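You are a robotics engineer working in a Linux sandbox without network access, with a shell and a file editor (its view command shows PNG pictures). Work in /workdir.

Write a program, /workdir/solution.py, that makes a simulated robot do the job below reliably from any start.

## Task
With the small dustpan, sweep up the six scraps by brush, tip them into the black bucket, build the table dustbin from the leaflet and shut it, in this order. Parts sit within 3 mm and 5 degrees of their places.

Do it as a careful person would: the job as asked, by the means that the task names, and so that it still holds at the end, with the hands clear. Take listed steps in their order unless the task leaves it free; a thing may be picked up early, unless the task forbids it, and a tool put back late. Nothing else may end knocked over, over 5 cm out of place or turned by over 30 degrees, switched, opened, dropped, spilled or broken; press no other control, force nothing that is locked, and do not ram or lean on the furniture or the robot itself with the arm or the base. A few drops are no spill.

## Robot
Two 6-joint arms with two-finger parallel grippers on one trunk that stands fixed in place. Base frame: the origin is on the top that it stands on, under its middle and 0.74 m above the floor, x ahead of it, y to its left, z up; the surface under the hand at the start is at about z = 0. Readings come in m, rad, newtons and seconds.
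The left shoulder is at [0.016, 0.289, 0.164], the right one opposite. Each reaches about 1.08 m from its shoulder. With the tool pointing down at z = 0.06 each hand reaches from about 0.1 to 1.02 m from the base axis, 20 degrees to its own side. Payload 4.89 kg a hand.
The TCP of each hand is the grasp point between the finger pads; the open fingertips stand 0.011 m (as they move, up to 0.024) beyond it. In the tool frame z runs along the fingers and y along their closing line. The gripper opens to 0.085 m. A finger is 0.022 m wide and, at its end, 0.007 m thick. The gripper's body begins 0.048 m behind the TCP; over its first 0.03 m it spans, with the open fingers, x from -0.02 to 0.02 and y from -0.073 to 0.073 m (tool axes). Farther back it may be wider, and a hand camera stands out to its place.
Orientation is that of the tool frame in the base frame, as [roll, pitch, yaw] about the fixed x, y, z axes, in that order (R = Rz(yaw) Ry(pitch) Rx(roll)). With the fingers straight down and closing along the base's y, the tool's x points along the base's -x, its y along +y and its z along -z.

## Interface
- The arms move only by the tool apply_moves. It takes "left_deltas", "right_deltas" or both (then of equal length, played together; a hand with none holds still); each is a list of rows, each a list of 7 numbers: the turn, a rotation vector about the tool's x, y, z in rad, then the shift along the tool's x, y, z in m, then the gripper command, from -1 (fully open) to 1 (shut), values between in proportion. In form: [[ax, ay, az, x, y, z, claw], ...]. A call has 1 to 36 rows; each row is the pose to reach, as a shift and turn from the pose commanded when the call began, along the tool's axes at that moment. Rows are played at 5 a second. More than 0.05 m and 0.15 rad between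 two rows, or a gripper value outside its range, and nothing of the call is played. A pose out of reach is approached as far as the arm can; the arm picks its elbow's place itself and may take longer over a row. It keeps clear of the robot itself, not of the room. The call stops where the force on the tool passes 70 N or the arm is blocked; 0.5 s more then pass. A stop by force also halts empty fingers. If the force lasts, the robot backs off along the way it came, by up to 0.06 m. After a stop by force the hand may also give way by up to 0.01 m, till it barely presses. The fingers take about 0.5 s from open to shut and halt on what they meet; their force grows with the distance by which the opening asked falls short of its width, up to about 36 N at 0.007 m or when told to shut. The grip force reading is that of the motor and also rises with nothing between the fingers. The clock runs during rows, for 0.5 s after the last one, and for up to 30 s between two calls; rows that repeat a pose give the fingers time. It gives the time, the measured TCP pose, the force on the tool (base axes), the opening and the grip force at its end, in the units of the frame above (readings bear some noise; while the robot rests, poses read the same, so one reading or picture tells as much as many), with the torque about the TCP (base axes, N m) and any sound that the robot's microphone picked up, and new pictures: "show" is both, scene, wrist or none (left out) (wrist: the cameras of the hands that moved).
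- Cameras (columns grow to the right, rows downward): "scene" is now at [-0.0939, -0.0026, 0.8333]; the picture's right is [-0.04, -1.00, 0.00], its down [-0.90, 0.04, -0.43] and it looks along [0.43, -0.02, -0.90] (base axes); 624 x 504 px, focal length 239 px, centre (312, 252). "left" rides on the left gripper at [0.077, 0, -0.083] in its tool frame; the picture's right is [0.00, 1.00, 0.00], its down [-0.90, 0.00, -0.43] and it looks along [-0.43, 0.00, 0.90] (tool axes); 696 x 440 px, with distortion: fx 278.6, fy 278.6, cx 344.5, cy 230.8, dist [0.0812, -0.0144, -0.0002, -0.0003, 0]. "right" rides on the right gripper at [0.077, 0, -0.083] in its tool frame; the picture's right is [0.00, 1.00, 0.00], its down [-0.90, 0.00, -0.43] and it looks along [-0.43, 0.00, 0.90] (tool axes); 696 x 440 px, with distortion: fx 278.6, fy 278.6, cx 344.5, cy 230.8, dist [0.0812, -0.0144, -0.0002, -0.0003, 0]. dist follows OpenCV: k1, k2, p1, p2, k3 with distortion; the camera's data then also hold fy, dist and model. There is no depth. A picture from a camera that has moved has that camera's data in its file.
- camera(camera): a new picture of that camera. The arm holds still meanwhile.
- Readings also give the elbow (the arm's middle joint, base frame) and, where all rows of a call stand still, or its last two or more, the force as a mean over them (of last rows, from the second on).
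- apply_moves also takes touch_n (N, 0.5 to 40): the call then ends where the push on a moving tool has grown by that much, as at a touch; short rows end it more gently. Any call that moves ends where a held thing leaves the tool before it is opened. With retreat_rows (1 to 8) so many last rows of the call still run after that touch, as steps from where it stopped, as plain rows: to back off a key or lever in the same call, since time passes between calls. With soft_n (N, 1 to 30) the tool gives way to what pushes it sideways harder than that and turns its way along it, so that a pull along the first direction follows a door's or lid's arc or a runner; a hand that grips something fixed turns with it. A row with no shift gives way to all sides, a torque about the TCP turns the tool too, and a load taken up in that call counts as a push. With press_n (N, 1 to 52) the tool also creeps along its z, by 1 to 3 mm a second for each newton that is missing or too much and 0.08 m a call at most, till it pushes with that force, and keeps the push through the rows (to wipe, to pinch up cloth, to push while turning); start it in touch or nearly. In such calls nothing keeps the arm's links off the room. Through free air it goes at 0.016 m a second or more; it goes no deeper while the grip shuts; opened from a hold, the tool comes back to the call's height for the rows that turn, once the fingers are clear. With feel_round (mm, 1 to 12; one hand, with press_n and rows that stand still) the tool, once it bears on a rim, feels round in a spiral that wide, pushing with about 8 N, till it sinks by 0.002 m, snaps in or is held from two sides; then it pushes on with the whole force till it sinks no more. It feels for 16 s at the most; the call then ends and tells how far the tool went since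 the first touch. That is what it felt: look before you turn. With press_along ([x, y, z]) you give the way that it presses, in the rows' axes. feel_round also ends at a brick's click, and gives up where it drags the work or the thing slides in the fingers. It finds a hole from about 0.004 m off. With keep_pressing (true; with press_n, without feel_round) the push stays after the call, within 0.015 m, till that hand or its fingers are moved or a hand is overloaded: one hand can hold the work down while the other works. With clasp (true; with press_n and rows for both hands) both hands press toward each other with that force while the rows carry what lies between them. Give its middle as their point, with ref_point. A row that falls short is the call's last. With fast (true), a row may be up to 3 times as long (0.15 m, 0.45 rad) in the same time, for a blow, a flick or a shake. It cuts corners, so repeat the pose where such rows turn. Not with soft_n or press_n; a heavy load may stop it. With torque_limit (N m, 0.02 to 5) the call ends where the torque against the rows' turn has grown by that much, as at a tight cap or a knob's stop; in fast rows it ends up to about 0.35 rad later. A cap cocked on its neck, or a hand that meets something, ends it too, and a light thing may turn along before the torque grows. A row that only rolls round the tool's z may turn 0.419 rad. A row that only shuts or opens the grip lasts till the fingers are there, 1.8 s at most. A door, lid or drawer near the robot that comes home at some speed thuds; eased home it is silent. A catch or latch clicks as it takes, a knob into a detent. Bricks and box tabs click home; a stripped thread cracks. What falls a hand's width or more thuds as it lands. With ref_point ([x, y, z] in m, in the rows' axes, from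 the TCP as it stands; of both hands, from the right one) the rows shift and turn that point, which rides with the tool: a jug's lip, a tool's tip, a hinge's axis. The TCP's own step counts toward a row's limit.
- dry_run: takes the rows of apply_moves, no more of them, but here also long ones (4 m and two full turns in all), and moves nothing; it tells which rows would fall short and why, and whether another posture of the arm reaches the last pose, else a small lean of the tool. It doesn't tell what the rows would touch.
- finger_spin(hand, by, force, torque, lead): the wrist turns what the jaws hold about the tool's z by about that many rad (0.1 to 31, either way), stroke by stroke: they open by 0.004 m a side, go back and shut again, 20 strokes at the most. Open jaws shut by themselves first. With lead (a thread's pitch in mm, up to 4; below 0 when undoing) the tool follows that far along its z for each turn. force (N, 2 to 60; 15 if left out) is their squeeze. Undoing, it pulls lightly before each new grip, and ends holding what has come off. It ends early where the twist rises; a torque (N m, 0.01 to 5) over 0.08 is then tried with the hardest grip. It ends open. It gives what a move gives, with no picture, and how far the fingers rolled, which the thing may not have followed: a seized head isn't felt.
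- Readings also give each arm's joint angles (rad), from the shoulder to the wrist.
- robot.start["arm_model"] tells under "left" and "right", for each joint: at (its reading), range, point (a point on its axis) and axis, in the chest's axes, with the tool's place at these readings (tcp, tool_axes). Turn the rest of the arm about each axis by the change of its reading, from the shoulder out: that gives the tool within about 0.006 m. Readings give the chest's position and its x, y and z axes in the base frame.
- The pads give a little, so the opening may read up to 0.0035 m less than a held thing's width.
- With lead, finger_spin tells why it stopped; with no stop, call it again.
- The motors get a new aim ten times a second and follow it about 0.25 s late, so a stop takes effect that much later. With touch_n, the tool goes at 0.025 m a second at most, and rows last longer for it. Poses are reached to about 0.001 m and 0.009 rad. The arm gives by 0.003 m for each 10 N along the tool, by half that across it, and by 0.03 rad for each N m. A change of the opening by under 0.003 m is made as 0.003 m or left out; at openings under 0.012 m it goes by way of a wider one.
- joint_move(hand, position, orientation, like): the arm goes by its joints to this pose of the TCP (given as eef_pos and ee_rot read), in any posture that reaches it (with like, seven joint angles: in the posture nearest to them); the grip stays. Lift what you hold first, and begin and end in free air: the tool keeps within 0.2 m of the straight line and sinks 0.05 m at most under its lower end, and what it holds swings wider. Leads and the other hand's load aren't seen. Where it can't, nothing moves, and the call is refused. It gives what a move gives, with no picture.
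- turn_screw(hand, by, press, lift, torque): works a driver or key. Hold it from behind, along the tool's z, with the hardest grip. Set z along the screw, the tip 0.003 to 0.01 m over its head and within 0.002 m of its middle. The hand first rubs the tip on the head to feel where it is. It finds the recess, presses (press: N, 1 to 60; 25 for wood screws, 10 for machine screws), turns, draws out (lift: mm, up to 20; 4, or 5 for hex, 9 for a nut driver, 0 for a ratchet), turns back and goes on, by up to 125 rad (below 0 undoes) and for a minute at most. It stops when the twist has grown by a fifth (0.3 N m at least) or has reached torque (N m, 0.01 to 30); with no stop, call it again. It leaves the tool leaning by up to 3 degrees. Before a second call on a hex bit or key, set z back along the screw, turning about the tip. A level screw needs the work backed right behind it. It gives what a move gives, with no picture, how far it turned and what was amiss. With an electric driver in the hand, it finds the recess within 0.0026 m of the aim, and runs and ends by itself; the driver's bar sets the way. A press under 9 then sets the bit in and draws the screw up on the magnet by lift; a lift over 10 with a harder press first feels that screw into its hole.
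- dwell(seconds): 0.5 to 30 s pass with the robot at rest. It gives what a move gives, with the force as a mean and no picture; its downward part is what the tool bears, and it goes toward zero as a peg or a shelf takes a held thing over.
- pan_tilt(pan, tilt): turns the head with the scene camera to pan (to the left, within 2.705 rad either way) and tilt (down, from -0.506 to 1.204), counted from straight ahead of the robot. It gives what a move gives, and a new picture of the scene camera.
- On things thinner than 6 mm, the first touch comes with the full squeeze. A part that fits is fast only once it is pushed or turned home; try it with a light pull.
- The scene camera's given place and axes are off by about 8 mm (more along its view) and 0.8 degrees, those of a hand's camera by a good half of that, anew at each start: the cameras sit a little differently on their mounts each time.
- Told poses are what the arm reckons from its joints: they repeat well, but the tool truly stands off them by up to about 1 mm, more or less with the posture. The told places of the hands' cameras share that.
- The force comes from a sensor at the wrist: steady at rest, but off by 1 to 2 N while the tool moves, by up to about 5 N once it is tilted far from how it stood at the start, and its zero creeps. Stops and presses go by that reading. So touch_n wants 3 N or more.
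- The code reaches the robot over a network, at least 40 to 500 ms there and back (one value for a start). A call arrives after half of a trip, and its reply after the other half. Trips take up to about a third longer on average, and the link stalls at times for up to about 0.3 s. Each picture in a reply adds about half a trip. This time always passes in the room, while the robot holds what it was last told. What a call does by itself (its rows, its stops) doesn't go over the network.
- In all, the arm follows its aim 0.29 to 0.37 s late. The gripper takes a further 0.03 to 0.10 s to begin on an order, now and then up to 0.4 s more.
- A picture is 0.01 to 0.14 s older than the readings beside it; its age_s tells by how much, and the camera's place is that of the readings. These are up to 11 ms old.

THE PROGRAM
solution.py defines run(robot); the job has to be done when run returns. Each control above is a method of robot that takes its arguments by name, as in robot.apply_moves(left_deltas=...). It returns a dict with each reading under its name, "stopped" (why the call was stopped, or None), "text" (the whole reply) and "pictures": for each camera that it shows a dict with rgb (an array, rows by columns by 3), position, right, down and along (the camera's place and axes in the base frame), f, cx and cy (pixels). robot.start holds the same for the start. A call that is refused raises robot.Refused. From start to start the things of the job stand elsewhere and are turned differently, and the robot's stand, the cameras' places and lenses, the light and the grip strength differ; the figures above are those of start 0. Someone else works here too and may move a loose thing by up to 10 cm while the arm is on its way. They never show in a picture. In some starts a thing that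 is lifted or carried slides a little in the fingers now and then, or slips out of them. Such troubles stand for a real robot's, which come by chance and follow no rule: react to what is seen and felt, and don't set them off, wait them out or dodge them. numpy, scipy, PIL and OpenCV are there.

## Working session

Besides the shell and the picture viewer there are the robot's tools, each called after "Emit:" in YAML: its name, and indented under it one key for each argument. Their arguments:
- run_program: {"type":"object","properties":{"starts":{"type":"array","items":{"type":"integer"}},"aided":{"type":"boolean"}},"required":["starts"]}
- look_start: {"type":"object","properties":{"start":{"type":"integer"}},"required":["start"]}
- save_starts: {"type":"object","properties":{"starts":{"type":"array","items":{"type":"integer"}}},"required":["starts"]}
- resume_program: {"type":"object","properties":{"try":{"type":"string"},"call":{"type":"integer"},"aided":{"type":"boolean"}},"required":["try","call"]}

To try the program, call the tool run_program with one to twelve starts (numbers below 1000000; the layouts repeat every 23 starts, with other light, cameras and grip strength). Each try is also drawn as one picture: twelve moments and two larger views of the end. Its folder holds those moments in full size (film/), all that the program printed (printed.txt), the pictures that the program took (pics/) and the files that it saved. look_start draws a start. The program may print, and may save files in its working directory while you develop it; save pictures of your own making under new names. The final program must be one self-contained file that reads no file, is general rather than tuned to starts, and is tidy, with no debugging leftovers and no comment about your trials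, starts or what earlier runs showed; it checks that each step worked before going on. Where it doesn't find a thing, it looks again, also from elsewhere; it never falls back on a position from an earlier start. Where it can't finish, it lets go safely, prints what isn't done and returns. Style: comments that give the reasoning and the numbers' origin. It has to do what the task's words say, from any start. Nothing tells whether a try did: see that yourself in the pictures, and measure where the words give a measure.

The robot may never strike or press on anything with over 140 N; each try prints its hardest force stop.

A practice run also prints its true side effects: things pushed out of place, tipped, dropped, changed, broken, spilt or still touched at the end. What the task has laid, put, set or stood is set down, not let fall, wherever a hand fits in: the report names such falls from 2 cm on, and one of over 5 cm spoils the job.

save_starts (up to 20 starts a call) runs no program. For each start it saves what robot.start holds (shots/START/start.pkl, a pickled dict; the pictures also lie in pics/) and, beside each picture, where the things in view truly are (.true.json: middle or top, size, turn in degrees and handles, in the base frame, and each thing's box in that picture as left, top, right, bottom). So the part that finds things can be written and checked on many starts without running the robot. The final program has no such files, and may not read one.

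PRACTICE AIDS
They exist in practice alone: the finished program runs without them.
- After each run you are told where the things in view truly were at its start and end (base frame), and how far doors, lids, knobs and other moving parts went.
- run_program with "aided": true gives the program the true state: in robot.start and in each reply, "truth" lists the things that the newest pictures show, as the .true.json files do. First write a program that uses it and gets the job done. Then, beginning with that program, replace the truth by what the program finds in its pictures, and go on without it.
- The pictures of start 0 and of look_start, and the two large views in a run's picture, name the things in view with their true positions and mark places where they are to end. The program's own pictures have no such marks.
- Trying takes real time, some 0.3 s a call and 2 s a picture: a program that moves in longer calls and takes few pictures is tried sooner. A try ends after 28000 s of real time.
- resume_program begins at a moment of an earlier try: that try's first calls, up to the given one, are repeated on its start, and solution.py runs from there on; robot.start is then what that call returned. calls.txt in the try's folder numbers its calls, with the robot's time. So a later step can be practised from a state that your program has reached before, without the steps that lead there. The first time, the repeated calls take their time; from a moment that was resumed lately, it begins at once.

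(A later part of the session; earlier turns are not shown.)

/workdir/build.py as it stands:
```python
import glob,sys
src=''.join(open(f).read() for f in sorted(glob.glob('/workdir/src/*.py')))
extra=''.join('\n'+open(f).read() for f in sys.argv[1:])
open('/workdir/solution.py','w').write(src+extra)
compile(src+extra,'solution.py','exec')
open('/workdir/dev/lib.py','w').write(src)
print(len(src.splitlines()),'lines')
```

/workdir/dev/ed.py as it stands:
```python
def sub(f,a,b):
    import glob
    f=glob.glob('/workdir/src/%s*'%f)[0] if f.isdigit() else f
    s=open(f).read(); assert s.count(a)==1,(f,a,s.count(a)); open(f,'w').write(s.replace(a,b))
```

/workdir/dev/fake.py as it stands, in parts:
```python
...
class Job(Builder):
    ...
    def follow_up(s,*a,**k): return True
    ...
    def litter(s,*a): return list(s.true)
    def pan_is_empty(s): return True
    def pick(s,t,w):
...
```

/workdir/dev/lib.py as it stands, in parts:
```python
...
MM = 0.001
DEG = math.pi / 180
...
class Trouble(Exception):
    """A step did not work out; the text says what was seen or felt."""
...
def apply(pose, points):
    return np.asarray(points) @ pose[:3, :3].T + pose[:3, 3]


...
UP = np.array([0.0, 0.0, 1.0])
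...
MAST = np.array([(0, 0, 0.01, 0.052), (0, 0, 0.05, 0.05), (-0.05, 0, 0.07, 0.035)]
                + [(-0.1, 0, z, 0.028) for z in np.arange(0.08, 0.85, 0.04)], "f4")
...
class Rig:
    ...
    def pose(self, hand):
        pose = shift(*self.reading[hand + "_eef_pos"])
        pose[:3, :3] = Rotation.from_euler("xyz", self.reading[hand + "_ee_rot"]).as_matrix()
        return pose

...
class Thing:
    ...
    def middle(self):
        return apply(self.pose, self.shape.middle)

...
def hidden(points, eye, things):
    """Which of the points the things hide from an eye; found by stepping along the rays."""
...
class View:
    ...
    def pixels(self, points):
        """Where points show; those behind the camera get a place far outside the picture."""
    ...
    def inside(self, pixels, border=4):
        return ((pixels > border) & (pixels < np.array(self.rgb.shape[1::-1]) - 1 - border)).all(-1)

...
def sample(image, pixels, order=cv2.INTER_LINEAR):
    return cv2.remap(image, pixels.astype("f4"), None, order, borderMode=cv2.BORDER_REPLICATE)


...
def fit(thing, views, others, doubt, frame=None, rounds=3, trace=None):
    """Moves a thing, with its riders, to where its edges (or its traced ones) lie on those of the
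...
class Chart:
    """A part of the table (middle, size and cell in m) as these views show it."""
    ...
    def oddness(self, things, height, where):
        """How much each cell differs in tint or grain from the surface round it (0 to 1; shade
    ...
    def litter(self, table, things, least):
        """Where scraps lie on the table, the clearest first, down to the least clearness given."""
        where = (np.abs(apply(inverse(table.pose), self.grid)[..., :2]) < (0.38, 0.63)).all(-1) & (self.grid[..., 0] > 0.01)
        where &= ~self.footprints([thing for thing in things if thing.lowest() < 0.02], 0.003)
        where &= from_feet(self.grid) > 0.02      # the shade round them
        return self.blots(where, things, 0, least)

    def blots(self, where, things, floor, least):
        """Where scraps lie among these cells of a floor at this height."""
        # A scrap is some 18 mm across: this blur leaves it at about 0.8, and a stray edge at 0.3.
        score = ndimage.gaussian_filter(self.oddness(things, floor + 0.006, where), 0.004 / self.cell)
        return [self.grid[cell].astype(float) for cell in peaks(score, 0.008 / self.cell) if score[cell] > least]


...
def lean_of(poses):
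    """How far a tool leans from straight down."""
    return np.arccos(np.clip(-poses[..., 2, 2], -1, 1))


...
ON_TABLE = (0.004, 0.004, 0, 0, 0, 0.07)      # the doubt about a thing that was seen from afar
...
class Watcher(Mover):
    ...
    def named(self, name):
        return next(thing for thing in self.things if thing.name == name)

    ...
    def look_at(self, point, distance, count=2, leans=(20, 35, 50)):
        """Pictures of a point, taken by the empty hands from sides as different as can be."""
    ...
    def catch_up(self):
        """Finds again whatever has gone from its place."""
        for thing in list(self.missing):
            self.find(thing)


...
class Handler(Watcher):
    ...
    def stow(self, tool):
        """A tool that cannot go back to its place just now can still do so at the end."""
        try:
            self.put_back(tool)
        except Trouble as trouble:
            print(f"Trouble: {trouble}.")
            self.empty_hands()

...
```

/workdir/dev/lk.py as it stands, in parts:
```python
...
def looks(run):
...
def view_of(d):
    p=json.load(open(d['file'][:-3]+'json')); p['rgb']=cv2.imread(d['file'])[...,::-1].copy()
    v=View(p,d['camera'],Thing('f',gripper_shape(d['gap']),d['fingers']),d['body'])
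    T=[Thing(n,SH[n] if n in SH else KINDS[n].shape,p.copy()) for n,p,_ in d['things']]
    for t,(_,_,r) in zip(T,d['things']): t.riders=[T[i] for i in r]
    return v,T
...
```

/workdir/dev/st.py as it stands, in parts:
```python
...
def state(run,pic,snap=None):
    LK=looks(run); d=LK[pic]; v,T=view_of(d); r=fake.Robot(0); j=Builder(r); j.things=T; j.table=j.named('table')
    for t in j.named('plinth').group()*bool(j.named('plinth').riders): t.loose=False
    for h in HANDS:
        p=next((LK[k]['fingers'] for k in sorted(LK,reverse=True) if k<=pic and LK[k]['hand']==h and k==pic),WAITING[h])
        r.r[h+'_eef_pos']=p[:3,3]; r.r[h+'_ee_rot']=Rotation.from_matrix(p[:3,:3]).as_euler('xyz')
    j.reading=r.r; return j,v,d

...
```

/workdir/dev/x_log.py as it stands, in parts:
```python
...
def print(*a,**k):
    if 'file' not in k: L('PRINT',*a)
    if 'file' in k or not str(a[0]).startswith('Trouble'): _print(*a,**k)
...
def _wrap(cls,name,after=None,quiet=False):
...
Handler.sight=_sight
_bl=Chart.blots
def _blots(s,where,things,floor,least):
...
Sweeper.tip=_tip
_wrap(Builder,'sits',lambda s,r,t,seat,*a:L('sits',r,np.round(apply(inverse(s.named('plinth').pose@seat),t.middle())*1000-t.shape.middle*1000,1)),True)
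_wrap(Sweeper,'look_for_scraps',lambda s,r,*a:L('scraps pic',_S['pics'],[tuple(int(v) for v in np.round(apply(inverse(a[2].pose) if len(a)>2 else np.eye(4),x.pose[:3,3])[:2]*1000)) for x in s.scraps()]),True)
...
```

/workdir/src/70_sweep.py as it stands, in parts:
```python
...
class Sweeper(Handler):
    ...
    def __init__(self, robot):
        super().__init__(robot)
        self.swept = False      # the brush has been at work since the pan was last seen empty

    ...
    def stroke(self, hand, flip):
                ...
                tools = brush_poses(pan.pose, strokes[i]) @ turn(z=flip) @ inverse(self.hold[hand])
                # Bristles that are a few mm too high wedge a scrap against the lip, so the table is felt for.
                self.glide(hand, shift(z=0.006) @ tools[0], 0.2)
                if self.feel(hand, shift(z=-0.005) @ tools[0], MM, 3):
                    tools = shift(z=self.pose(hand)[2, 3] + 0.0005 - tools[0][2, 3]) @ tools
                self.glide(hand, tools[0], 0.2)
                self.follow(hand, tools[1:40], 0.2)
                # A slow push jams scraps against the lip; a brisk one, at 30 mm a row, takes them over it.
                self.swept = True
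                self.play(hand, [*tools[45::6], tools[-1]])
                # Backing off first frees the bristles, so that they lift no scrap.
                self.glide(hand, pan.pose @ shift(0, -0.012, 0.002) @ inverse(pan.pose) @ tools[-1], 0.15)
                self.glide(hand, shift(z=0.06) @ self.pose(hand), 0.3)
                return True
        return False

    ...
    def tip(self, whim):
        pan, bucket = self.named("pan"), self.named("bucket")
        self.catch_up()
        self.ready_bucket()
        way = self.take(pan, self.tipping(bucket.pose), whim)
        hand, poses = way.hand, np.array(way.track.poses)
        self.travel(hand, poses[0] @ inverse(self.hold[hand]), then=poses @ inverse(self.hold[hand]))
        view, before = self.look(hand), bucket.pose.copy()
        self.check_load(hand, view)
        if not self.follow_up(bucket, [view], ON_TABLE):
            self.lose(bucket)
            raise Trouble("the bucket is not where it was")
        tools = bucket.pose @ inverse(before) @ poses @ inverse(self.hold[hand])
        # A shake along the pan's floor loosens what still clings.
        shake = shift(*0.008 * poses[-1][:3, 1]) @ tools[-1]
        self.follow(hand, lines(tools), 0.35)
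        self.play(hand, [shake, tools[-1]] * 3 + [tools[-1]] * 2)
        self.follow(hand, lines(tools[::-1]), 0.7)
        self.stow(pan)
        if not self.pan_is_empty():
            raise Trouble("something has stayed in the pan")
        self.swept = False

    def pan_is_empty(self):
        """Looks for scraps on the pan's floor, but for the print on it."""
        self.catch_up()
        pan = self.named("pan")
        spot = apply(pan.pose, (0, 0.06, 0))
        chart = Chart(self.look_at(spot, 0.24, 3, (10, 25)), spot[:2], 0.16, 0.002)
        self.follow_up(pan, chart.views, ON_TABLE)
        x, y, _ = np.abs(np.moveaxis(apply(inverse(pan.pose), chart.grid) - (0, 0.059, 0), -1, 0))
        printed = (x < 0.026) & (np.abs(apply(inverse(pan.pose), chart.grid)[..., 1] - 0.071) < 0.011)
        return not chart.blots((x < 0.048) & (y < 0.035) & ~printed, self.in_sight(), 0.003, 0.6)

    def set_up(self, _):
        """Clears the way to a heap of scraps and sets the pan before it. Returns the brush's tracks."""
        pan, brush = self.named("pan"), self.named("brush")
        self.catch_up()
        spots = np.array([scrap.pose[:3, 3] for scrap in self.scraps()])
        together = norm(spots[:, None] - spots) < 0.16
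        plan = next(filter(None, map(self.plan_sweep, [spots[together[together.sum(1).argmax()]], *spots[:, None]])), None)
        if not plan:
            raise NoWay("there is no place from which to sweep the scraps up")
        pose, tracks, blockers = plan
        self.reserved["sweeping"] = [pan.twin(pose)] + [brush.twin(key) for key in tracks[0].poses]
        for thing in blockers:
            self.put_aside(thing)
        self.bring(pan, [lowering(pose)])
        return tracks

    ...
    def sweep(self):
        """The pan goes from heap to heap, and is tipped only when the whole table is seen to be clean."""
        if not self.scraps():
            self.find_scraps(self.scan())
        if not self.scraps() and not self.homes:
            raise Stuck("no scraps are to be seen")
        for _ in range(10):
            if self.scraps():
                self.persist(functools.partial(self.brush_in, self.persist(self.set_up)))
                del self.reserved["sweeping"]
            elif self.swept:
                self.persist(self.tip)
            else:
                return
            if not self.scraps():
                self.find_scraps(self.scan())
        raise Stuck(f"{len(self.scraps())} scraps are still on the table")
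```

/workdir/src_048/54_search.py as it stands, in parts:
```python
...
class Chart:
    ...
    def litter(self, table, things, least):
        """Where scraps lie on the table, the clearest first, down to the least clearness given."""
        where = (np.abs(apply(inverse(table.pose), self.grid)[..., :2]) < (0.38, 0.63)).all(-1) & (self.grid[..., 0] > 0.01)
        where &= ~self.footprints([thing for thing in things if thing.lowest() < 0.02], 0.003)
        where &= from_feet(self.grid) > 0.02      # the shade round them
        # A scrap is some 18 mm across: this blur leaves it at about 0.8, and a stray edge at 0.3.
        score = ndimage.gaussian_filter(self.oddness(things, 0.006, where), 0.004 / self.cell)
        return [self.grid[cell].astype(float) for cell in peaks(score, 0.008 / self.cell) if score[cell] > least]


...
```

View /workdir/pics/t.png

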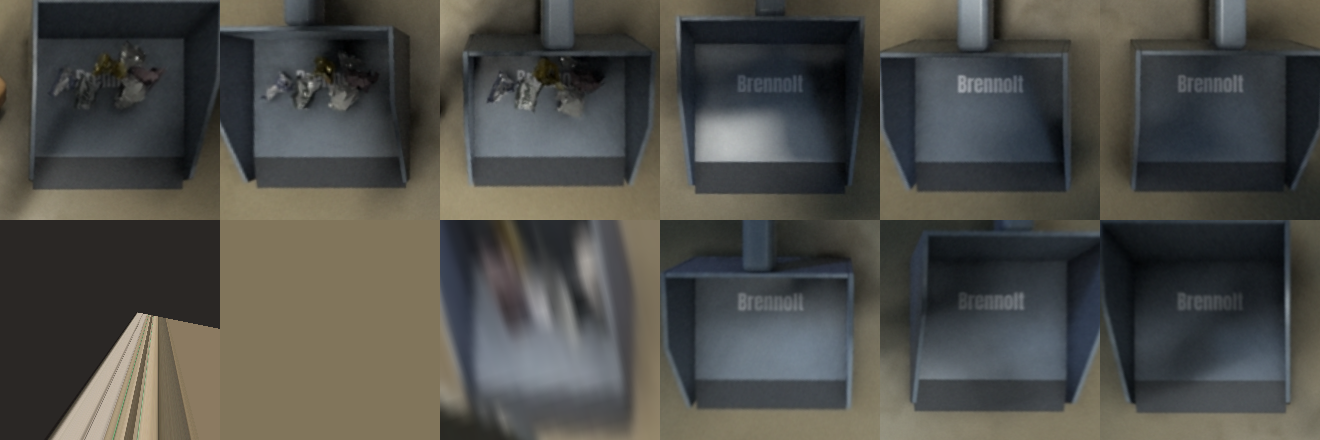

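```bash
cd /workdir; export OMP_NUM_THREADS=1; sed -n 100,112p runs/055_start10/log.txt | cut -c1-170; cat > dev/panv2.py <<'E'
import sys,re; sys.path.insert(0,'/workdir/dev')
from lk import *
for s in range(12):
    run='055_start%d'%s; ps=[int(x) for x in re.findall(r'pan blots pic (\d+)',open('runs/%s/log.txt'%run).read())][:4]
    if not ps: continue
    L=looks(run); out=[]
    for p in ps:
        V=[view_of(L[k]) for k in (p-2,p-1,p)]; T=V[-1][1]; pan=[t for t in T if t.name=='pan'][0]; views=[v for v,_ in V]
        fit(pan,views,[t for t in T if t.name!='table'],ON_TABLE)
        # points on the floor
        g=np.mgrid[-0.046:0.0461:0.001,0.025:0.0931:0.001,0.003:0.004][...,0].transpose(1,2,0)
        pts=apply(pan.pose,g); sc=[]
        for v in views:
            ok=v.inside(v.pixels(pts))&~hidden(pts.reshape(-1,3)+0.001*UP,v.camera[:3,3],[pan]+v.fingers).reshape(g.shape[:2])
            ok=ndimage.binary_erosion(ok,iterations=3,border_value=1)&~((np.abs(g[...,0])<0.025)&(np.abs(g[...,1]-0.0725)<0.009))
            b=sample(v.tones,v.pixels(pts))[...,0]
            r=np.abs(b-ndimage.gaussian_filter(b,1.5))*ok
            sc.append(ndimage.gaussian_filter(r,4).max())
        out.append((p,np.round(sc,3).tolist()))
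    print(s,out)
E
python3 dev/panv2.py
```

```text
[ 398   707] RAISE NoWay the right hand finds no way to [ 0.19 -0.07  0.19] in travel
[ 398   707] RAISE NoWay the right hand finds no way to [0.13 0.14 0.22] in travel
[ 398   707] scraps pic 69 []
[ 398   707] RAISE NoWay the right hand finds no way to [ 0.32 -0.49  0.13] in travel
[ 398   707] RAISE NoWay the right hand finds no way to [ 0.29 -0.44  0.27] in travel
[ 398   707] RAISE NoWay the right hand finds no way to [ 0.36 -0.56  0.2 ] in travel
[ 398   707] RAISE NoWay the right hand finds no way to [ 0.25 -0.55  0.27] in travel
[ 398   707] RAISE NoWay the right hand finds no way to [ 0.4  -0.46  0.27] in travel
[ 398   707] fu pan pic69 NOT 0.00/0 d[0. 0. 0.] 0.0deg (332.5 -455.6 0.0 y-179 t0.0)  | true-mid [1. 0. 0.] y-179.0 t0
[ 398   707] pan blots pic 69 []
[ 398   707] tip 0.0
[ 398   707]  bring bucket
[ 398   707]   pick bucket <left w3 c3.76 at[ -0. -48. 120.] lean3>
0 [(51, [0.06499999761581421, 0.10599999874830246, 0.10000000149011612]), (66, [0.007000000216066837, 0.014000000432133675, 0.01600000075995922])]
1 [(52, [0.10000000149011612, 0.10400000214576721, 0.07400000095367432]), (73, [0.03700000047683716, 0.02800000086426735, 0.028999999165534973])]
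2 [(67, [0.09099999815225601, 0.11299999803304672, 0.09600000083446503]), (84, [0.10000000149011612, 0.008999999612569809, 0.09300000220537186])]
5 [(55, [0.07999999821186066, 0.10400000214576721, 0.07000000029802322]), (69, [0.028999999165534973, 0.03400000184774399, 0.009999999776482582]), (78, [0.027000000700354576, 0.035999998450279236, 0.009999999776482582]), (87, [0.026000000536441803, 0.03500000014901161, 0.010999999940395355])]
6 [(56, [0.09600000083446503, 0.07699999958276749, 0.07599999755620956]), (72, [0.027000000700354576, 0.020999999716877937, 0.00800000037997961])]
7 [(59, [0.05900000035762787, 0.05299999937415123, 0.061000000685453415]), (79, [0.01600000075995922, 0.01600000075995922, 0.052000001072883606])]
8 [(70, [0.09099999815225601, 0.08500000089406967, 0.1080000028014183]), (86, [0.008999999612569809, 0.012000000104308128, 0.01600000075995922])]
9 [(70, [0.0689999982714653, 0.06499999761581421, 0.08799999952316284]), (96, [0.023000000044703484, 0.02500000037252903, 0.013000000268220901])]
10 [(69, [0.0, 0.0, 0.024000000208616257]), (78, [0.10100000351667404, 0.06400000303983688, 0.06499999761581421]), (98, [0.017000000923871994, 0.024000000208616257, 0.03700000047683716])]
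11 [(58, [0.08500000089406967, 0.09700000286102295, 0.08699999749660492]), (80, [0.10000000149011612, 0.0729999989271164, 0.11900000274181366])]
```

```bash
cd /workdir; python3 - <<'E'
import sys; sys.path.insert(0,'dev')
from ed import sub
import re
s=open('src/70_sweep.py').read()
a=s.index('    def pan_is_empty'); b=s.index('    def set_up')
s=s[:a]+'''    def pan_is_empty(self):
        """Scraps show as fine detail on the pan's floor, where glare and shade are smooth: 0.05 to 0.1
        in every picture, against 0.03 at most. The print on the floor is left out."""
        self.catch_up()
        pan, (x, y), details = self.named("pan"), np.mgrid[-46:47, 25:94], []
        views = self.look_at(apply(pan.pose, (0, 0.06, 0)), 0.24, 3, (10, 25))
        self.follow_up(pan, views, ON_TABLE)
        floor = apply(pan.pose, np.dstack([x, y, np.full_like(x, 4)]) * MM)
        for view in views:
            shown = ~hidden(floor.reshape(-1, 3), view.camera[:3, 3], [pan] + view.fingers).reshape(x.shape)
            shown = ndimage.binary_erosion(shown, iterations=3, border_value=1) & ((np.abs(x) > 25) | (np.abs(y - 72) > 9))
            brightness = sample(view.tones, view.pixels(floor))[..., 0]
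            details.append(ndimage.gaussian_filter(np.abs(brightness - ndimage.gaussian_filter(brightness, 1.5)) * shown, 4).max())
        return min(details, default=0) < 0.04

'''+s[b:]
open('src/70_sweep.py','w').write(s)
sub('70','''        self.stow(pan)
        if not self.pan_is_empty():
            raise Trouble("something has stayed in the pan")
        self.swept = False
''','''        self.tips_due -= 1
        self.stow(pan)
        if self.pan_is_empty():
            self.tips_due = 0
        else:
            print("Something seems to have stayed in the pan.")
''')
sub('70','''        self.swept = False      # the brush has been at work since the pan was last seen empty''','''        self.tips_due = 0      # how often the pan is still to be tipped, unless it is seen to be empty''')
sub('70','''                self.swept = True
''','''                self.tips_due = 2
''')
sub('70','elif self.swept:','elif self.tips_due:')
sub('54','''        return self.blots(where, things, 0, least)

    def blots(self, where, things, floor, least):
        """Where scraps lie among these cells of a floor at this height."""
''','')
sub('54','self.oddness(things, floor + 0.006, where)','self.oddness(things, 0.006, where)')
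s=open('dev/x_log.py').read()
a=s.index('_bl=Chart.blots'); b=s.index("_wrap(Builder,'sits'")
s=s[:a]+"_wrap(Sweeper,'pan_is_empty',lambda s,r,*a:L('pan empty',r,'pic',_S['pics']),True)\n"+s[b:]
open('dev/x_log.py','w').write(s)
E
grep -n "swept" src/*.py dev/fake.py; for s in $(seq 0 11); do echo "== $s"; grep -B4 -A2 "left the tool\|slipped out" runs/055_start$s/log.txt | grep -v RAISE | cut -c1-190 | grep "pick\|put\|STOPPED\|hold\|HEARD"; done
```

```text
src/70_sweep.py:125:                swept = np.concatenate([under, carried(keys, BRUSH.skin[::3]).reshape(-1, 3)])
src/70_sweep.py:126:                met = [thing for thing in things if distance_to([thing], swept, 0.02).min() < 0.008]
== 0
== 1
[ 661  1236]   hold bucket pic123 0.91/121 0.91/121  d[0.2 0.1 0.2] r[ 0.1  0.  -0.1] (268.0 -221.9 24.4 y178 t0.5)  | true-mid [-0.  0.  1.] y178.0 t0
[ 661  1236]  put right to(299.9 -0.4 46.0 y91 t0.0) plinth
[ 666  1242]   STOPPED stopped in row 5 (right hand): the held thing left the tool; the commanded pose is now the measured one
[ 829  1526]   hold hook pic153 0.92/159 0.92/159  d[-0.   0.1  0.1] r[0.  0.2 0. ] (458.4 -150.8 24.6 y134 t0.8)  | true-mid [0. 1. 0.] y-46.0 t0
[ 829  1526]  put right to(300.3 83.4 147.5 y90 t0.0) plinth
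[ 835  1536]   STOPPED stopped in row 7 (right hand): the held thing left the tool; the commanded pose is now the measured one
[ 835  1536]   HEARD thud, thud
[1059  1954]   hold label pic193 0.76/122 0.78/122  d[ 0.2 -0.2  0.2] r[ 0.1  0.1 -0. ] (349.2 -321.2 25.0 y99 t2.0)  | true-mid [ 1.  0. -0.] y-171.0 t0
[1059  1954]  put right to(224.2 -0.2 147.5 y-180 t0.0) plinth
[1065  1962]   STOPPED stopped in row 6 (right hand): the held thing left the tool; the commanded pose is now the measured one
[1065  1962]   HEARD thud
== 2
[ 769  1391]   hold hoop pic146 0.49/149 0.64/149 SLID d[-0.4  0.   4.2] r[ 0.8 -0.2  0.1] (401.3 167.8 21.2 y69 t0.4)  | true-mid [ 1.  1. -0.] y-110.0 t1
[ 769  1391]  put left to(217.0 -1.0 157.5 y-124 t0.0) plinth bucket
[ 772  1399]   STOPPED stopped in row 25 (left hand): the held thing left the tool; the commanded pose is now the measured one
[ 772  1399]   HEARD thud
== 3
== 4
== 5
== 6
[ 647  1147]   hold hoop pic125 0.81/159 0.81/159  d[-0.3  0.  -0.1] r[ 0.  -0.1 -0.1] (404.9 251.8 24.9 y-81 t0.2)  | true-mid [0. 0. 0.] y-82.0 t0
[ 647  1147]  put left to(261.2 100.6 157.5 y-90 t0.0) plinth bucket
[ 650  1153]   STOPPED stopped in row 11 (left hand): the held thing left the tool; the commanded pose is now the measured one
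== 7
== 8
== 9
[ 781  1610]   hold hoop pic148 0.79/160 0.79/160  d[-0.1  0.1  0.2] r[-0.2 -0.   0. ] (376.3 44.0 24.4 y-81 t0.4)  | true-mid [-0. -0.  1.] y-81.0 t0
[ 781  1610]  put right to(199.7 -61.0 157.5 y-110 t0.0) plinth bucket
[ 783  1614]   STOPPED stopped in row 10 (right hand): the held thing left the tool; the commanded pose is now the measured one
[ 783  1614]   HEARD thud
== 10
[ 598  1094]   hold plinth pic112 0.90/372 0.90/372  d[-0.1  0.1  0.2] r[-0.  -0.1 -0. ] (168.0 -99.9 24.3 y18 t0.6)  | true-mid [-0. -0.  1.] y-163.0 t0
[ 598  1094]  put right to(200.0 -80.0 0.0 y-90 t0.0)
[ 601  1100]   STOPPED stopped in row 17 (right hand): the held thing left the tool; the commanded pose is now the measured one
== 11
[ 334   631]    hold bucket pic65 0.83/122 0.82/122  d[ 0.2 -0.   0.4] r[-0.3 -0.   0.1] (240.9 363.3 25.0 y-76 t0.3)  | true-mid [-1. -0.  0.] y104.0 t0
[ 334   631]   put left to(310.0 -180.0 0.0 y60 t0.0)
[ 336   634]    STOPPED stopped in row 8 (left hand): the held thing left the tool; the commanded pose is now the measured one
[ 336   634]    HEARD thud
```

```bash
cd /workdir; for s in 0 1 2 5 6 7 8 9 10 11; do echo "== $s"; grep "PRINT\|DRY" runs/055_start$s/log.txt | cut -c1-210 | sed 's/^\[ *\([0-9]*\) *[0-9]*\] */\1 /' | awk '{k=$0; sub(/^[0-9]* /,"",k); if(k!=p) print; p=k}' | grep -v "stayed in the pan\|left the tool\|slipped out" | head -14; done
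```

```text
== 0
87 DRY left hand would fall short: row 36 (row 36: joint 6 at its end (1 is at the shoulder); short by 0.009 m and 7.243 rad; another posture of the arm reaches the last pose)
368 DRY left hand would fall short: row 36 (row 36: the arm would meet the robot's body; short by 0.031 m and 0.0 rad; no clear posture reaches the last pose from here; it does with the tool turned
371 PRINT Trouble: the left hand finds no way to [ 0.02 -0.16  0.11].
372 DRY left hand would fall short: row 36 (row 36: the arm would meet the robot's body; short by 0.031 m and 0.0 rad; no clear posture reaches the last pose from here; it does with the tool turned
375 PRINT Trouble: the left hand finds no way to [ 0.02 -0.16  0.11].
739 PRINT Trouble: the collar does not go down into its place.
1094 PRINT Trouble: the pan is not seen in the fingers as it was gripped.
== 1
378 PRINT Trouble: the fingers did not close as they should on the pan.
392 PRINT Trouble: the left hand finds no way to [ 0.07 -0.24  0.11].
436 DRY left hand would fall short: row 4, 5, 6, 7, 8, 9, 10, 11, 12, 13, 14, 15, 16, 17 (row 4: the arm would meet the robot's body; short by 0.01 m and 0.035 rad; another posture of the arm reaches 
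== 2
439 PRINT Trouble: the left hand finds no way to [ 0.03 -0.13  0.11].
737 PRINT Trouble: the hoop does not go down into its place.
827 PRINT Trouble: the hoop does not sit in its place.
827 PRINT Trouble: no hand can take the hoop as it is needed.
827 PRINT Stopped: no hand can take the hoop as it is needed
== 5
248 DRY right hand would fall short: row 36 (row 36: the arm would meet the robot's body; short by 0.005 m and 3.526 rad; another posture of the arm reaches the last pose)
268 DRY right hand would fall short: row 30, 31, 32, 33, 34, 35, 36 (row 30: joint 6 at its end (1 is at the shoulder); short by 0.023 m and 7.156 rad; another posture of the arm reaches the last pose
== 6
292 DRY right hand would fall short: row 36 (row 36: the arm would meet the robot's body; short by 0.013 m and 0.017 rad; no clear posture reaches the last pose from here; it does with the tool turn
295 PRINT Trouble: the right hand finds no way to [0.26 0.47 0.19].
296 DRY right hand would fall short: row 36 (row 36: the arm would meet the robot's body; short by 0.022 m and 0.0 rad; no clear posture reaches the last pose from here; it does with the tool turned
299 PRINT Trouble: the right hand finds no way to [0.26 0.47 0.19].
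304 DRY right hand would fall short: row 36 (row 36: the arm would meet the robot's body; short by 0.022 m and 0.017 rad; no clear posture reaches the last pose from here; it does with the tool turn
307 PRINT Trouble: the right hand finds no way to [0.24 0.46 0.18].
663 PRINT Trouble: no hand can take the hoop as it is needed.
663 PRINT Stopped: no hand can take the hoop as it is needed
== 7
429 DRY right hand would fall short: row 36 (row 36: the arm would meet the robot's body; short by 0.002 m and 5.411 rad; another posture of the arm reaches the last pose)
557 PRINT Trouble: the fingers did not close as they should on the pod.
1018 PRINT Trouble: the label does not sit in its place.
== 8
324 DRY right hand would fall short: row 31, 32, 33, 34, 35, 36 (row 31: the arm would meet the robot's body; short by 0.008 m and 0.017 rad; another posture of the arm reaches the last pose)
422 PRINT Trouble: the pan is not seen in the fingers as it was gripped.
776 PRINT Trouble: the collar does not go down into its place.
1142 DRY right hand would fall short: row 28, 29, 30, 31, 32, 33, 34, 35, 36 (row 28: the arm would meet the robot's body; short by 0.014 m and 0.087 rad; another posture of the arm reaches the last 
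== 9
319 DRY right hand would fall short: row 36 (row 36: the arm can't take that pose from this posture; short by 0.012 m and 4.468 rad; another posture of the arm reaches the last pose)
451 DRY right hand would fall short: row 31, 32, 33, 34, 35, 36 (row 31: the arm would meet the robot's body; short by 0.034 m and 7.854 rad; another posture of the arm reaches the last pose)
452 DRY right hand would fall short: row 32, 33, 34, 35, 36 (row 32: the arm would meet the robot's body; short by 0.017 m and 8.674 rad; another posture of the arm reaches the last pose)
453 DRY right hand would fall short: row 32, 33, 34, 35, 36 (row 32: the arm would meet the robot's body; short by 0.014 m and 8.779 rad; another posture of the arm reaches the last pose)
453 PRINT Trouble: the right hand finds no way to [ 0.24 -0.6   0.07].
== 10
398 PRINT Trouble: the left hand finds no way to [0.23 0.26 0.19].
542 DRY right hand would fall short: row 36 (row 36: joint 4 at its end (1 is at the shoulder); short by 0.006 m and 6.109 rad; another posture of the arm reaches the last pose)
1027 PRINT Trouble: the hook does not go down into its place.
== 11
310 PRINT Trouble: the fingers did not close as they should on the bucket.
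350 PRINT Trouble: no hand can take the bucket as it is needed.
402 PRINT Stopped: no hand can take the bucket as it is needed
```

```bash
cd /workdir; cat src/20_body.py src/30_rig.py; cat dev/why.py
```

```text
# ---------------------------------------------------------------------------------------
# The robot's body. The link lengths are those of robot.start["arm_model"]; the left arm is
# the mirror image of the right one. The robot keeps clear only of itself, so the arms are
# modelled as chains of balls to keep them off the room and the things.
# ---------------------------------------------------------------------------------------

MIRROR = {"left": np.array([1.0, -1.0, 1.0]), "right": np.ones(3)}
SHOULDER = np.array([0.06, -0.42, 0.1638])
UPPER_ARM, FOREARM, SIDE_STEP, WRIST_LINK, HAND_LENGTH = 0.425, 0.392, 0.134, 0.1, 0.242
# Joint ranges less a reserve. The elbow is stopped by the upper arm at 2.78 rad, and both it
# and the fifth joint are kept off their stretched positions, where the arm is hard to steer.
JOINT_LOW = np.array([-2.9, -1.55, 0.45, -1.05, 0.35, -2.98])
JOINT_HIGH = np.array([2.9, 1.85, 2.75, 4.65, 2.79, 2.98])
FULL_GAP = 0.085
UP = np.array([0.0, 0.0, 1.0])


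def tip_reach(gap):
    """How far the fingertips stand beyond the TCP. The fingers swing on 57 mm links, from
    11 mm when open to 24 mm when shut."""
    return np.sqrt(0.0571 ** 2 - (gap / 2 - 0.0049) ** 2) - 0.0325


def joints(hand, poses):
    """Joint angles for tool poses (elbow up), and how far each lies inside the ranges."""
    x, z = poses[:, :3, 0] * MIRROR[hand], poses[:, :3, 2] * MIRROR[hand]
    wrist = poses[:, :3, 3] * MIRROR[hand] - HAND_LENGTH * z - SHOULDER
    radius = np.maximum(np.hypot(wrist[:, 0], wrist[:, 1]), SIDE_STEP)
    q1 = np.arctan2(wrist[:, 1], wrist[:, 0]) - np.arcsin(SIDE_STEP / radius)
    ahead = np.stack([np.cos(q1), np.sin(q1), 0 * q1], 1)
    inward = np.cross(UP, ahead)
    link = np.cross(z, inward)
    q5 = np.arctan2(norm(link), dot(z, inward))
    link /= norm(link)[:, None] + 1e-12
    out, high = dot(wrist - WRIST_LINK * link, ahead), (wrist - WRIST_LINK * link)[:, 2]
    cosine = (out ** 2 + high ** 2 - UPPER_ARM ** 2 - FOREARM ** 2) / (2 * UPPER_ARM * FOREARM)
    q3 = np.arccos(np.clip(cosine, -1, 1))
    q2 = np.arctan2(out, high) - np.arctan2(FOREARM * np.sin(q3), UPPER_ARM + FOREARM * np.cos(q3))
    q4 = q2 + q3 + np.arctan2(link[:, 2], dot(link, ahead))
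    q6 = np.arctan2(-dot(x, np.cross(z, link)), -dot(x, link))
    angles = np.stack([q1, q2, q3, q4, q5, q6], 1)
    reserve = np.minimum(angles - JOINT_LOW, JOINT_HIGH - angles).min(1)
    return angles, np.minimum(reserve, 10 * (radius - SIDE_STEP - 0.015))


def arm_balls(hand, poses, angles):
    """Centres (pose, ball, xyz) and radii of the balls round the arm's links, base first."""
    q1, q2, q3 = angles[:, :1], angles[:, 1:2], angles[:, 2:3]
    ahead = np.concatenate([np.cos(q1), np.sin(q1), 0 * q1], 1)
    inward = np.cross(UP, ahead)
    shoulder = SHOULDER + 0 * ahead
    elbow = shoulder + UPPER_ARM * (np.sin(q2) * ahead + np.cos(q2) * UP)
    joint4 = elbow + FOREARM * (np.sin(q2 + q3) * ahead + np.cos(q2 + q3) * UP)
    z = poses[:, :3, 2] * MIRROR[hand]
    wrist = poses[:, :3, 3] * MIRROR[hand] - HAND_LENGTH * z
    links = ((shoulder - 0.15 * UP, shoulder + 0.02 * UP, 0.064, 4),
             (shoulder + 0.05 * inward, shoulder + 0.158 * inward, 0.06, 5),
             (shoulder + 0.138 * inward, elbow + 0.138 * inward, 0.053, 11),
             (elbow + 0.02 * inward, elbow + 0.147 * inward, 0.058, 4),
             (elbow + 0.007 * inward, joint4 + 0.007 * inward, 0.042, 10),
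             (joint4 - 0.013 * inward, joint4 + 0.127 * inward, 0.043, 4),
             (joint4 + SIDE_STEP * inward, wrist, 0.043, 3),
             (wrist - 0.02 * z, wrist + 0.13 * z, 0.043, 6))
    centres = [a[:, None] + (b - a)[:, None] * np.linspace(0, 1, n)[:, None] for a, b, _, n in links]
    radii = np.concatenate([np.full(n, radius) for _, _, radius, n in links])
    return np.concatenate(centres, 1) * MIRROR[hand], radii


def finger_balls(side):
    """Rows as in HAND for one finger: its pad, 22 mm wide and 7 mm thick, and the links behind
    the pad, which bulge outward."""
    pad = [(x, 0.0035, 1, -back, 1, 0.0038) for back in (0.0035, 0.009, 0.015) for x in (-0.008, -0.003, 0.003, 0.008)]
    links = [(0.0055, 0.006, 1, -0.024, 1, 0.006), (0.0055, 0.007, 1, -0.034, 1, 0.007), (0.010, 0.009, 1, -0.046, 1, 0.009),
             (0.007, 0.023, 1, -0.052, 1, 0.009), (0.007, 0.043, 0.4, -0.062, 0.5, 0.012), (0.007, 0.054, 0, -0.102, 1.5, 0.014)]
    return np.concatenate([pad, links, np.array(links) * (-1, 1, 1, 1, 1, 1)]) * (1, side, side, 1, 1, 1)


# Balls round the gripper's body, its camera and its fingers, in the tool frame. A row holds x,
# y and its growth with half the gap, z and its growth with the fingertips' reach, and the radius.
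# The camera sits on a collar of 53.5 mm radius, which begins 83 mm behind the TCP.
HAND = np.concatenate([[(0, 0, 0, -0.098, 0, 0.036), (0, 0.026, 0, -0.088, 0, 0.024), (0, -0.026, 0, -0.088, 0, 0.024),
                        (0.077, 0, 0, -0.095, 0, 0.026), (0.05, 0, 0, -0.112, 0, 0.022)],
                       [(0.043 * math.cos(angle), side * 0.043 * math.sin(angle), 0, -0.093, 0, 0.012)
                        for angle in np.array([35, 60, 120, 145, 168]) * DEG for side in (-1, 1)],
                       finger_balls(-1), finger_balls(1)])
NO_LOAD = np.zeros((0, 3))


def hand_balls(gaps):
    """The centres (gap, ball, xyz) of the hand's balls in the tool frame."""
    gaps = np.reshape(gaps, (-1, 1))
    return np.stack([HAND[:, 0] + 0 * gaps, HAND[:, 1] + HAND[:, 2] * gaps / 2, HAND[:, 3] + HAND[:, 4] * tip_reach(gaps)], -1)


def carried(poses, points):
    """Where points of the tool frame are (pose, point, xyz) at these poses."""
    return points @ poses[:, :3, :3].transpose(0, 2, 1) + poses[:, None, :3, 3]


def figure(hand, poses, gaps, load=NO_LOAD):
    """An arm with its hand and the points of its load, as balls (pose, ball, x y z radius)."""
    arm, radii = arm_balls(hand, poses, joints(hand, poses)[0])
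    centres = np.concatenate([arm, carried(poses, hand_balls(gaps)), carried(poses, load)], 1)
    radii = np.concatenate([radii, HAND[:, 5], np.zeros(len(load))])
    return np.dstack([centres, np.broadcast_to(radii, centres.shape[:2])]).astype("f4")


# The parts of a figure.
COLUMN, LOWER_ARM, FOREARM_BALLS, WRIST_BALLS = slice(0, 4), slice(0, 20), slice(24, 31), slice(38, 47)
ARM_BALLS, HAND_BALLS, LOAD_BALLS = slice(4, 47), slice(47, 47 + len(HAND)), slice(47 + len(HAND), None)
# The camera mast: its foot at the origin, and the pole 0.1 m behind that.
MAST = np.array([(0, 0, 0.01, 0.052), (0, 0, 0.05, 0.05), (-0.05, 0, 0.07, 0.035)]
                + [(-0.1, 0, z, 0.028) for z in np.arange(0.08, 0.85, 0.04)], "f4")
# The space round the mast, up to the chest and along the pole, from which the robot keeps its hands.
TRUNK = np.concatenate([[(-0.03, 0, z, 0.05) for z in (0.07, 0.115, 0.16)], MAST[3:] + (0, 0, 0, 0.047)]).astype("f4")


def from_feet(points):
    """How far points lie, seen from above, from the feet of the arms and of the mast."""
    feet = ((0.06, 0.42, 0.076), (0.06, -0.42, 0.076), (0, 0, 0.052))
    return np.min([norm(points[..., :2] - (x, y)) - radius for x, y, radius in feet], 0)


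def ball_gaps(a, b):
    """For each pose the least gap between two sets of balls; either may be the same for all poses."""
    p, q = a[..., :3], b[..., :3]
    square = dot(p, p)[..., :, None] + dot(q, q)[..., None, :] - 2 * p @ np.swapaxes(q, -1, -2)
    return (np.sqrt(np.maximum(square, 0)) - a[..., :, None, 3] - b[..., None, :, 3]).min((-1, -2), initial=1.0)


def swing(hand, a, b, winding=0):
    """Poses from a (left out) to b, along which the base joint turns one way only, so that
    the low shoulder sweeps no farther than it does at the ends. The tool turns about the
    vertical (winding adds full turns to that), which keeps a level load level."""
    ends = np.stack([a, b])
    q1 = joints(hand, ends)[0][:, 0]
    wrist = (ends[:, :3, 3] - HAND_LENGTH * ends[:, :3, 2]) * MIRROR[hand] - SHOULDER
    out = np.sqrt(np.maximum(dot(wrist[:, :2], wrist[:, :2]) - SIDE_STEP ** 2, 0))
    yaw = yaw_of(b @ inverse(a)) + 2 * math.pi * winding
    lean = rotvec(inverse(a) @ turn(z=-yaw) @ b)
    way = math.hypot(np.ptp(q1) * (out.max() + 0.1), norm(wrist[1] - wrist[0])) + HAND_LENGTH * norm(lean)
    count = max(2, math.ceil(max(way / 0.02, math.hypot(yaw, norm(lean)) / 0.05)))
    part = np.arange(1, count + 1) / count
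    q, r, high = (v[0] + part * (v[1] - v[0]) for v in (q1, out, wrist[:, 2]))
    centre = np.stack([r * np.cos(q) - SIDE_STEP * np.sin(q), r * np.sin(q) + SIDE_STEP * np.cos(q), high], 1)
    poses = np.tile(np.eye(4), (count, 1, 1))
    poses[:, :3, :3] = (Rotation.from_rotvec(part[:, None] * yaw * UP).as_matrix() @ a[:3, :3]
                        @ Rotation.from_rotvec(part[:, None] * lean).as_matrix())
    poses[:, :3, 3] = (centre + SHOULDER) * MIRROR[hand] + HAND_LENGTH * poses[:, :3, 2]
    poses[-1] = b
    return poses


# ---------------------------------------------------------------------------------------
# Driving the robot.
# ---------------------------------------------------------------------------------------

class Rig:
    """Moves the hands to poses in the base frame. Rows count from the pose commanded last,
    which is not told; the measured pose stands in for it, so that errors do not add up."""

    def __init__(self, robot):
        self.robot, self.reading = robot, robot.start
        self.claw = {hand: -1.0 for hand in HANDS}
        self.load = {hand: None for hand in HANDS}      # the thing that a hand holds
        self.hold = {hand: None for hand in HANDS}      # its pose in the tool frame
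        self.heard = ""

    def pose(self, hand):
        pose = shift(*self.reading[hand + "_eef_pos"])
        pose[:3, :3] = Rotation.from_euler("xyz", self.reading[hand + "_ee_rot"]).as_matrix()
        return pose

    def gap(self, hand):
        return min(max(self.reading[hand + "_finger_gap"], 0.0), FULL_GAP)

    def rows(self, hand, steps):
        return np.column_stack([rotvec(steps), steps[:, :3, 3], np.full(len(steps), self.claw[hand])])

    def refused(self, hand, path):
        """The first pose of a path at which the robot would stop, to keep clear of itself; or None."""
        poses = path[np.unique(np.linspace(0, len(path) - 1, 36).round().astype(int))]
        rows = self.rows(hand, inverse(self.pose(hand)) @ poses)
        # A dry run takes turns as they are written, so they must count on beyond half a turn.
        for before, row in itertools.pairwise(rows):
            if norm(row[:3] - before[:3]) > math.pi:
                row[:3] *= 1 - 2 * math.pi / norm(row[:3])
        try:
            found = re.search(r"row (\d+): the arm would meet", self.robot.dry_run(**{hand + "_deltas": rows.tolist()})["text"])
        except self.robot.Refused:      # too long a path to be judged
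            return None
        return poses[int(found[1]) - 1] if found else None

    def send(self, steps, **options):
        """One call, with the steps that each hand is to make. Returns why it stopped, or None."""
        options.update({hand + "_deltas": self.rows(hand, poses).tolist() for hand, poses in steps.items()})
        try:
            self.reading = self.robot.apply_moves(**options)
        except self.robot.Refused as refusal:
            raise Trouble(f"a move was refused: {refusal}") from refusal
        self.heard += " " + (self.reading.get("heard") or "")
        for hand, thing in self.load.items():
            if thing:
                thing.put(self.pose(hand) @ self.hold[hand])
        return self.reading["stopped"]

    def play(self, hand, poses, **options):
        """Plays one row a pose. Returns whether that ended at a touch which was felt for."""
        start = self.pose(hand)
        for first in range(0, len(poses), 36):
            rows = np.array(poses[first:first + 36])
            stopped = self.send({hand: inverse(start) @ rows}, **options)
            if stopped and "as much as was asked" in stopped:
                return True
            if stopped:
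                raise Trouble(f"the {hand} hand {stopped}")
            # Poses are reached to 0.009 rad, which skews the far end of a long call by some mm.
            distance, angle = apart(self.pose(hand), rows[-1])
            if distance > 0.012 or angle > 0.05:
                raise Trouble(f"the {hand} hand fell {distance:.3f} m and {angle:.2f} rad short")
            start = rows[-1]
        return False

    def follow(self, hand, path, pace=1.0):
        """Runs along a path at this share of the top speed (a row may be 0.05 m and 0.15 rad),
        with a soft start and stop. The last pose is repeated, since the arm lags by 0.37 s."""
        path = np.concatenate([self.pose(hand)[None], path])
        steps = inverse(path[:-1]) @ path[1:]
        cost = np.maximum(norm(steps[:, :3, 3]) / 0.047, norm(rotvec(steps)) / 0.14) / pace
        clock = np.concatenate([[0], np.cumsum(cost + 1e-9)])
        count = math.ceil(clock[-1]) + (2 if clock[-1] > 1.5 else 0)
        speed = np.minimum(1, np.minimum(np.arange(1, count + 1), np.arange(count, 0, -1)) / 2.5)
        rows = []
        for at in np.cumsum(speed) / speed.sum() * clock[-1]:
            i = min(np.searchsorted(clock, at, side="right") - 1, len(steps) - 1)
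            part = (at - clock[i]) / (clock[i + 1] - clock[i])
            rows.append(path[i] @ nudge(part * np.concatenate([steps[i, :3, 3], rotvec(steps[i])])))
        self.play(hand, rows + rows[-1:])

    def glide(self, hand, goal, pace=0.4):
        self.follow(hand, line(self.pose(hand), goal), pace)

    def feel(self, hand, goal, step=0.004, force=4.0):
        """Goes straight toward a pose and tells whether it touched something on the way. A stop
        comes 0.25 s late, so the last 5 mm, where a touch is likeliest, go in rows of 1 mm."""
        start = self.pose(hand)
        way = goal[:3, 3] - start[:3, 3]
        near = shift(*-way * min(0.005 / (norm(way) + 1e-9), 1)) @ goal
        return self.play(hand, np.concatenate([line(start, near, step), line(near, goal, MM)]), touch_n=force)

    def grip(self, hand, gap):
        """Asks for this opening, 0 being the hardest grip, and returns the one reached."""
        claw = float(np.clip(1 - 2 * gap / FULL_GAP, -1, 1))
        if claw != self.claw[hand]:
            self.claw[hand] = claw
            self.send({hand: np.tile(np.eye(4), (3, 1, 1))})
        return self.gap(hand)


from lib import *
def why(job,hand,poses,gap=None,things=None,spare=TRANSIT,load=NO_LOAD,other=None):
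    things=job.others(job.load[hand]) if things is None else things; gap=job.gap(hand) if gap is None else gap
    S=job.slack(hand,poses,gap,things,spare,load,other); nh=len(HAND)
    names=[f'arm{i+4}' for i in range(43)]+[f'hand{i}' for i in range(nh)]+['load']*len(load)+['joints','own','forearm','wrist','loadarm','mast','trunk','barred','other']
    B=figure(hand,poses,gap,load)[:,4:]; out=[]
    for i,r in enumerate(S):
        if r.min()<0:
            c=r.argmin(); t=''
            if c<B.shape[1]: t=min(things,key=lambda t:t.distance(B[i,c:c+1,:3])[0]).name if things else ''
            if names[c]=='joints': q=joints(hand,poses[i:i+1])[0][0]; t=str(int(np.minimum(q-JOINT_LOW,JOINT_HIGH-q).argmin())+1)
            out.append(f'{i}:{names[c]}/{t}{r.min()*1000:.0f}')
    return f'n={len(poses)} '+' '.join(out[::1+len(out)//6])
```

```bash
cd /workdir; grep -n "^\[ *3[6-9][0-9] \|^\[ *4[0-3][0-9] " runs/055_start10/log.txt | cut -c1-175 | awk '!/RAISE/ || c++<3' | tail -32; grep "^39[4-9]\|^40[0-3]" runs/055_start10/calls.txt | cut -c1-200
```

```text
93:[ 398   707] RAISE NoWay the right hand finds no way to [0.2  0.02 0.14] in travel
94:[ 398   707] RAISE NoWay the right hand finds no way to [0.11 0.05 0.17] in travel
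95:[ 398   707] RAISE NoWay the left hand finds no way to [0.11 0.05 0.16] in travel
102:[ 398   707] scraps pic 69 []
108:[ 398   707] fu pan pic69 NOT 0.00/0 d[0. 0. 0.] 0.0deg (332.5 -455.6 0.0 y-179 t0.0)  | true-mid [1. 0. 0.] y-179.0 t0
109:[ 398   707] pan blots pic 69 []
110:[ 398   707] tip 0.0
111:[ 398   707]  bring bucket
112:[ 398   707]   pick bucket <left w3 c3.76 at[ -0. -48. 120.] lean3>
114:[ 398   707]   PRINT Trouble: the left hand finds no way to [0.23 0.26 0.19].
115:[ 398   707]   pick bucket <left w3 c3.87 at[ -0. -48. 120.] lean3>
117:[ 398   707]   PRINT Trouble: the left hand finds no way to [0.23 0.26 0.19].
118:[ 398   707] PRINT Trouble: the left hand finds no way to [0.23 0.26 0.19].
119:[ 398   707] tip 0.25
120:[ 398   707]  bring bucket
121:[ 398   707]   pick bucket <left w3 c3.76 at[ -0. -48. 120.] lean3>
123:[ 398   707]   PRINT Trouble: the left hand finds no way to [0.23 0.26 0.19].
124:[ 398   707]   pick bucket <left w3 c3.89 at[ -0. -48. 120.] lean3>
126:[ 398   707]   PRINT Trouble: the left hand finds no way to [0.23 0.26 0.19].
127:[ 398   707] PRINT Trouble: the left hand finds no way to [0.23 0.26 0.19].
128:[ 398   707] PRINT Trouble: the left hand finds no way to [0.23 0.26 0.19].
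129:[ 398   707] scan
148:[ 436   792] fu pan pic78 0.53/1041 d[ 1.1 -0.9  0. ] 0.1deg (333.5 -456.5 0.0 y-179 t0.0)  | true-mid [0. 1. 0.] y-179.0 t0
149:[ 436   792] pan blots pic 78 [0.84, 0.43, 0.17]
150:[ 436   792] tip 0.0
151:[ 436   792]  bring bucket
152:[ 436   792]   pick bucket <left w3 c1.44 at[ -0. -48. 120.] lean3>
394 698.3 s apply_moves
395 701.3 s apply_moves
396 705.2 s apply_moves
397 706.6 s apply_moves
398 706.7 s camera
399 736.8 s dry_run
400 738.2 s apply_moves
401 741.5 s apply_moves
402 744.9 s apply_moves
403 746.0 s apply_moves
```

```bash
cd /workdir; export OMP_NUM_THREADS=1; sed -n 72,93p runs/055_start10/log.txt | cut -c1-175; sed -n 129,135p runs/055_start10/log.txt | cut -c1-175; python3 build.py >/dev/null; cat > /tmp/t.py <<'E'
import sys; sys.path.insert(0,'/workdir/dev')
from st import *; from why import why
j,v,d=state('055_start10',69); LK=looks('055_start10')
for k in (64,65,66,67,68,69,70): print(k,LK[k]['hand'],LK[k]['fingers'][:3,3].round(3),(lean_of(LK[k]['fingers'])/DEG).round())
print(d['body'][len(MAST)+38:][[0,4,8,19,23,30,37,46]].round(3))
h=d['hand']; print(why(j,h,j.pose(h)[None]))
print([(t.name,t.middle().round(2).tolist()) for t in j.things])
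E
python3 /tmp/t.py
```

```text
[ 263   484]  stroke True
[ 270   495]  RAISE NoWay the left hand finds no way to [ 0.38 -0.32  0.14] in travel
[ 277   507]  RAISE NoWay the left hand finds no way to [ 0.4  -0.23  0.19] in travel
[ 285   522]  fu pan pic50 NOT 0.17/753 d[0. 0. 0.] 0.0deg (311.5 -398.5 0.0 y-165 t0.0)  | true-mid [  1. -60.   0.] y-179.0 t0
[ 285   522]  lose pan
[ 285   522]  find pan
[ 305   557]   locate pan 0.59 (332.8 -455.2 0.0 y-179 t0.0)  | true-mid [ 1. -0.  0.] y-179.0 t0
[ 305   557]  scraps pic 53 [(-20, -16)]
[ 314   579]  hold brush pic54 0.82/57 0.86/57  d[0.3 0.4 0.1] r[-0.1  0.2 -0.1] (331.6 -395.3 34.7 y-2 t0.4)  | true-mid [-1. -1. 17.] y-2.0 t2
[ 316   584]  feel right True left [-0.1  0.1 -5.5] F [0. 2. 2.]
[ 321   592]  stroke True
[ 328   604]  RAISE NoWay the left hand finds no way to [ 0.42 -0.34  0.14] in travel
[ 328   604]  RAISE NoWay the left hand finds no way to [ 0.4  -0.25  0.19] in travel
[ 339   620]  fu pan pic57 0.60/874 d[-0.3 -0.4  0. ] 0.0deg (332.5 -455.6 0.0 y-179 t0.0)  | true-mid [1. 0. 0.] y-179.0 t0
[ 339   620]  scraps pic 57 []
[ 339   620]  put_back brush
[ 339   620]   put right to(435.4 -392.1 0.0 y-10 t0.0)
[ 343   629]    hold brush pic58 0.85/57 0.86/57  d[0.1 0.1 0. ] r[-0.3  0.  -0.1] (436.0 -392.5 24.4 y-10 t0.3)  | true-mid [-1. -1. 17.] y-10.0 t2
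[ 345   632]    feel right True left [ 0.2 -0.5 -4.9] F [0. 1. 2.]
[ 349   638]   fu brush pic59 0.78/74 d[-0.3  1.   0. ] 0.3deg (435.1 -391.2 0.0 y-11 t0.0)  | true-mid [-0.  0. 16.] y-10.0 t0
[ 349   638] scan
[ 398   707] RAISE NoWay the right hand finds no way to [0.2  0.02 0.14] in travel
[ 398   707] scan
[ 398   707]  RAISE NoWay the right hand finds no way to [ 0.16 -0.54  0.27] in travel
[ 398   707]  RAISE NoWay the right hand finds no way to [ 0.23 -0.42  0.23] in travel
[ 398   707]  RAISE NoWay the right hand finds no way to [ 0.3  -0.5   0.23] in travel
[ 398   707]  RAISE NoWay the right hand finds no way to [ 0.3  -0.6   0.23] in travel
[ 398   707]  RAISE NoWay the right hand finds no way to [ 0.25 -0.48  0.32] in travel
[ 398   707]  RAISE NoWay the right hand finds no way to [ 0.23 -0.68  0.23] in travel
64 right [ 0.044 -0.068  0.23 ] 14.0
65 right [ 0.344 -0.068  0.23 ] 14.0
66 left [0.145 0.266 0.261] 1.0
67 left [0.445 0.266 0.26 ] 1.0
68 right [ 0.103 -0.039  0.138] 20.0
69 right [0.103 0.139 0.138] 19.0
70 right [ 0.145 -0.189  0.261] 1.0
[[ 0.06   0.42   0.014  0.064]
 [ 0.024  0.385  0.164  0.06 ]
 [-0.053  0.31   0.164  0.06 ]
 [-0.008  0.292  0.586  0.053]
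 [-0.014  0.285  0.586  0.058]
 [ 0.267  0.196  0.611  0.042]
 [ 0.272  0.019  0.623  0.043]
 [ 0.336 -0.057  0.493  0.043]]
n=1 
[('table', [0.31, -0.05, 0.5]), ('leaflet', [0.62, -0.1, 0.13]), ('shell', [0.22, 0.1, 0.07]), ('bucket', [0.21, 0.31, 0.06]), ('hoop', [0.43, 0.07, 0.01]), ('plinth', [0.17, -0.1, 0.01]), ('collar', [0.43, 0.39, 0.02]), ('lid', [0.36, 0.37, 0.09]), ('pan', [0.33, -0.54, 0.02]), ('brush', [0.44, -0.39, 0.03]), ('roll', [0.29, -0.14, 0.01]), ('roll', [0.39, -0.17, 0.01]), ('pod', [0.42, 0.2, 0.01]), ('comb', [0.41, -0.26, 0.01]), ('hook', [0.33, -0.08, 0.01]), ('label', [0.48, -0.5, 0.01])]
```

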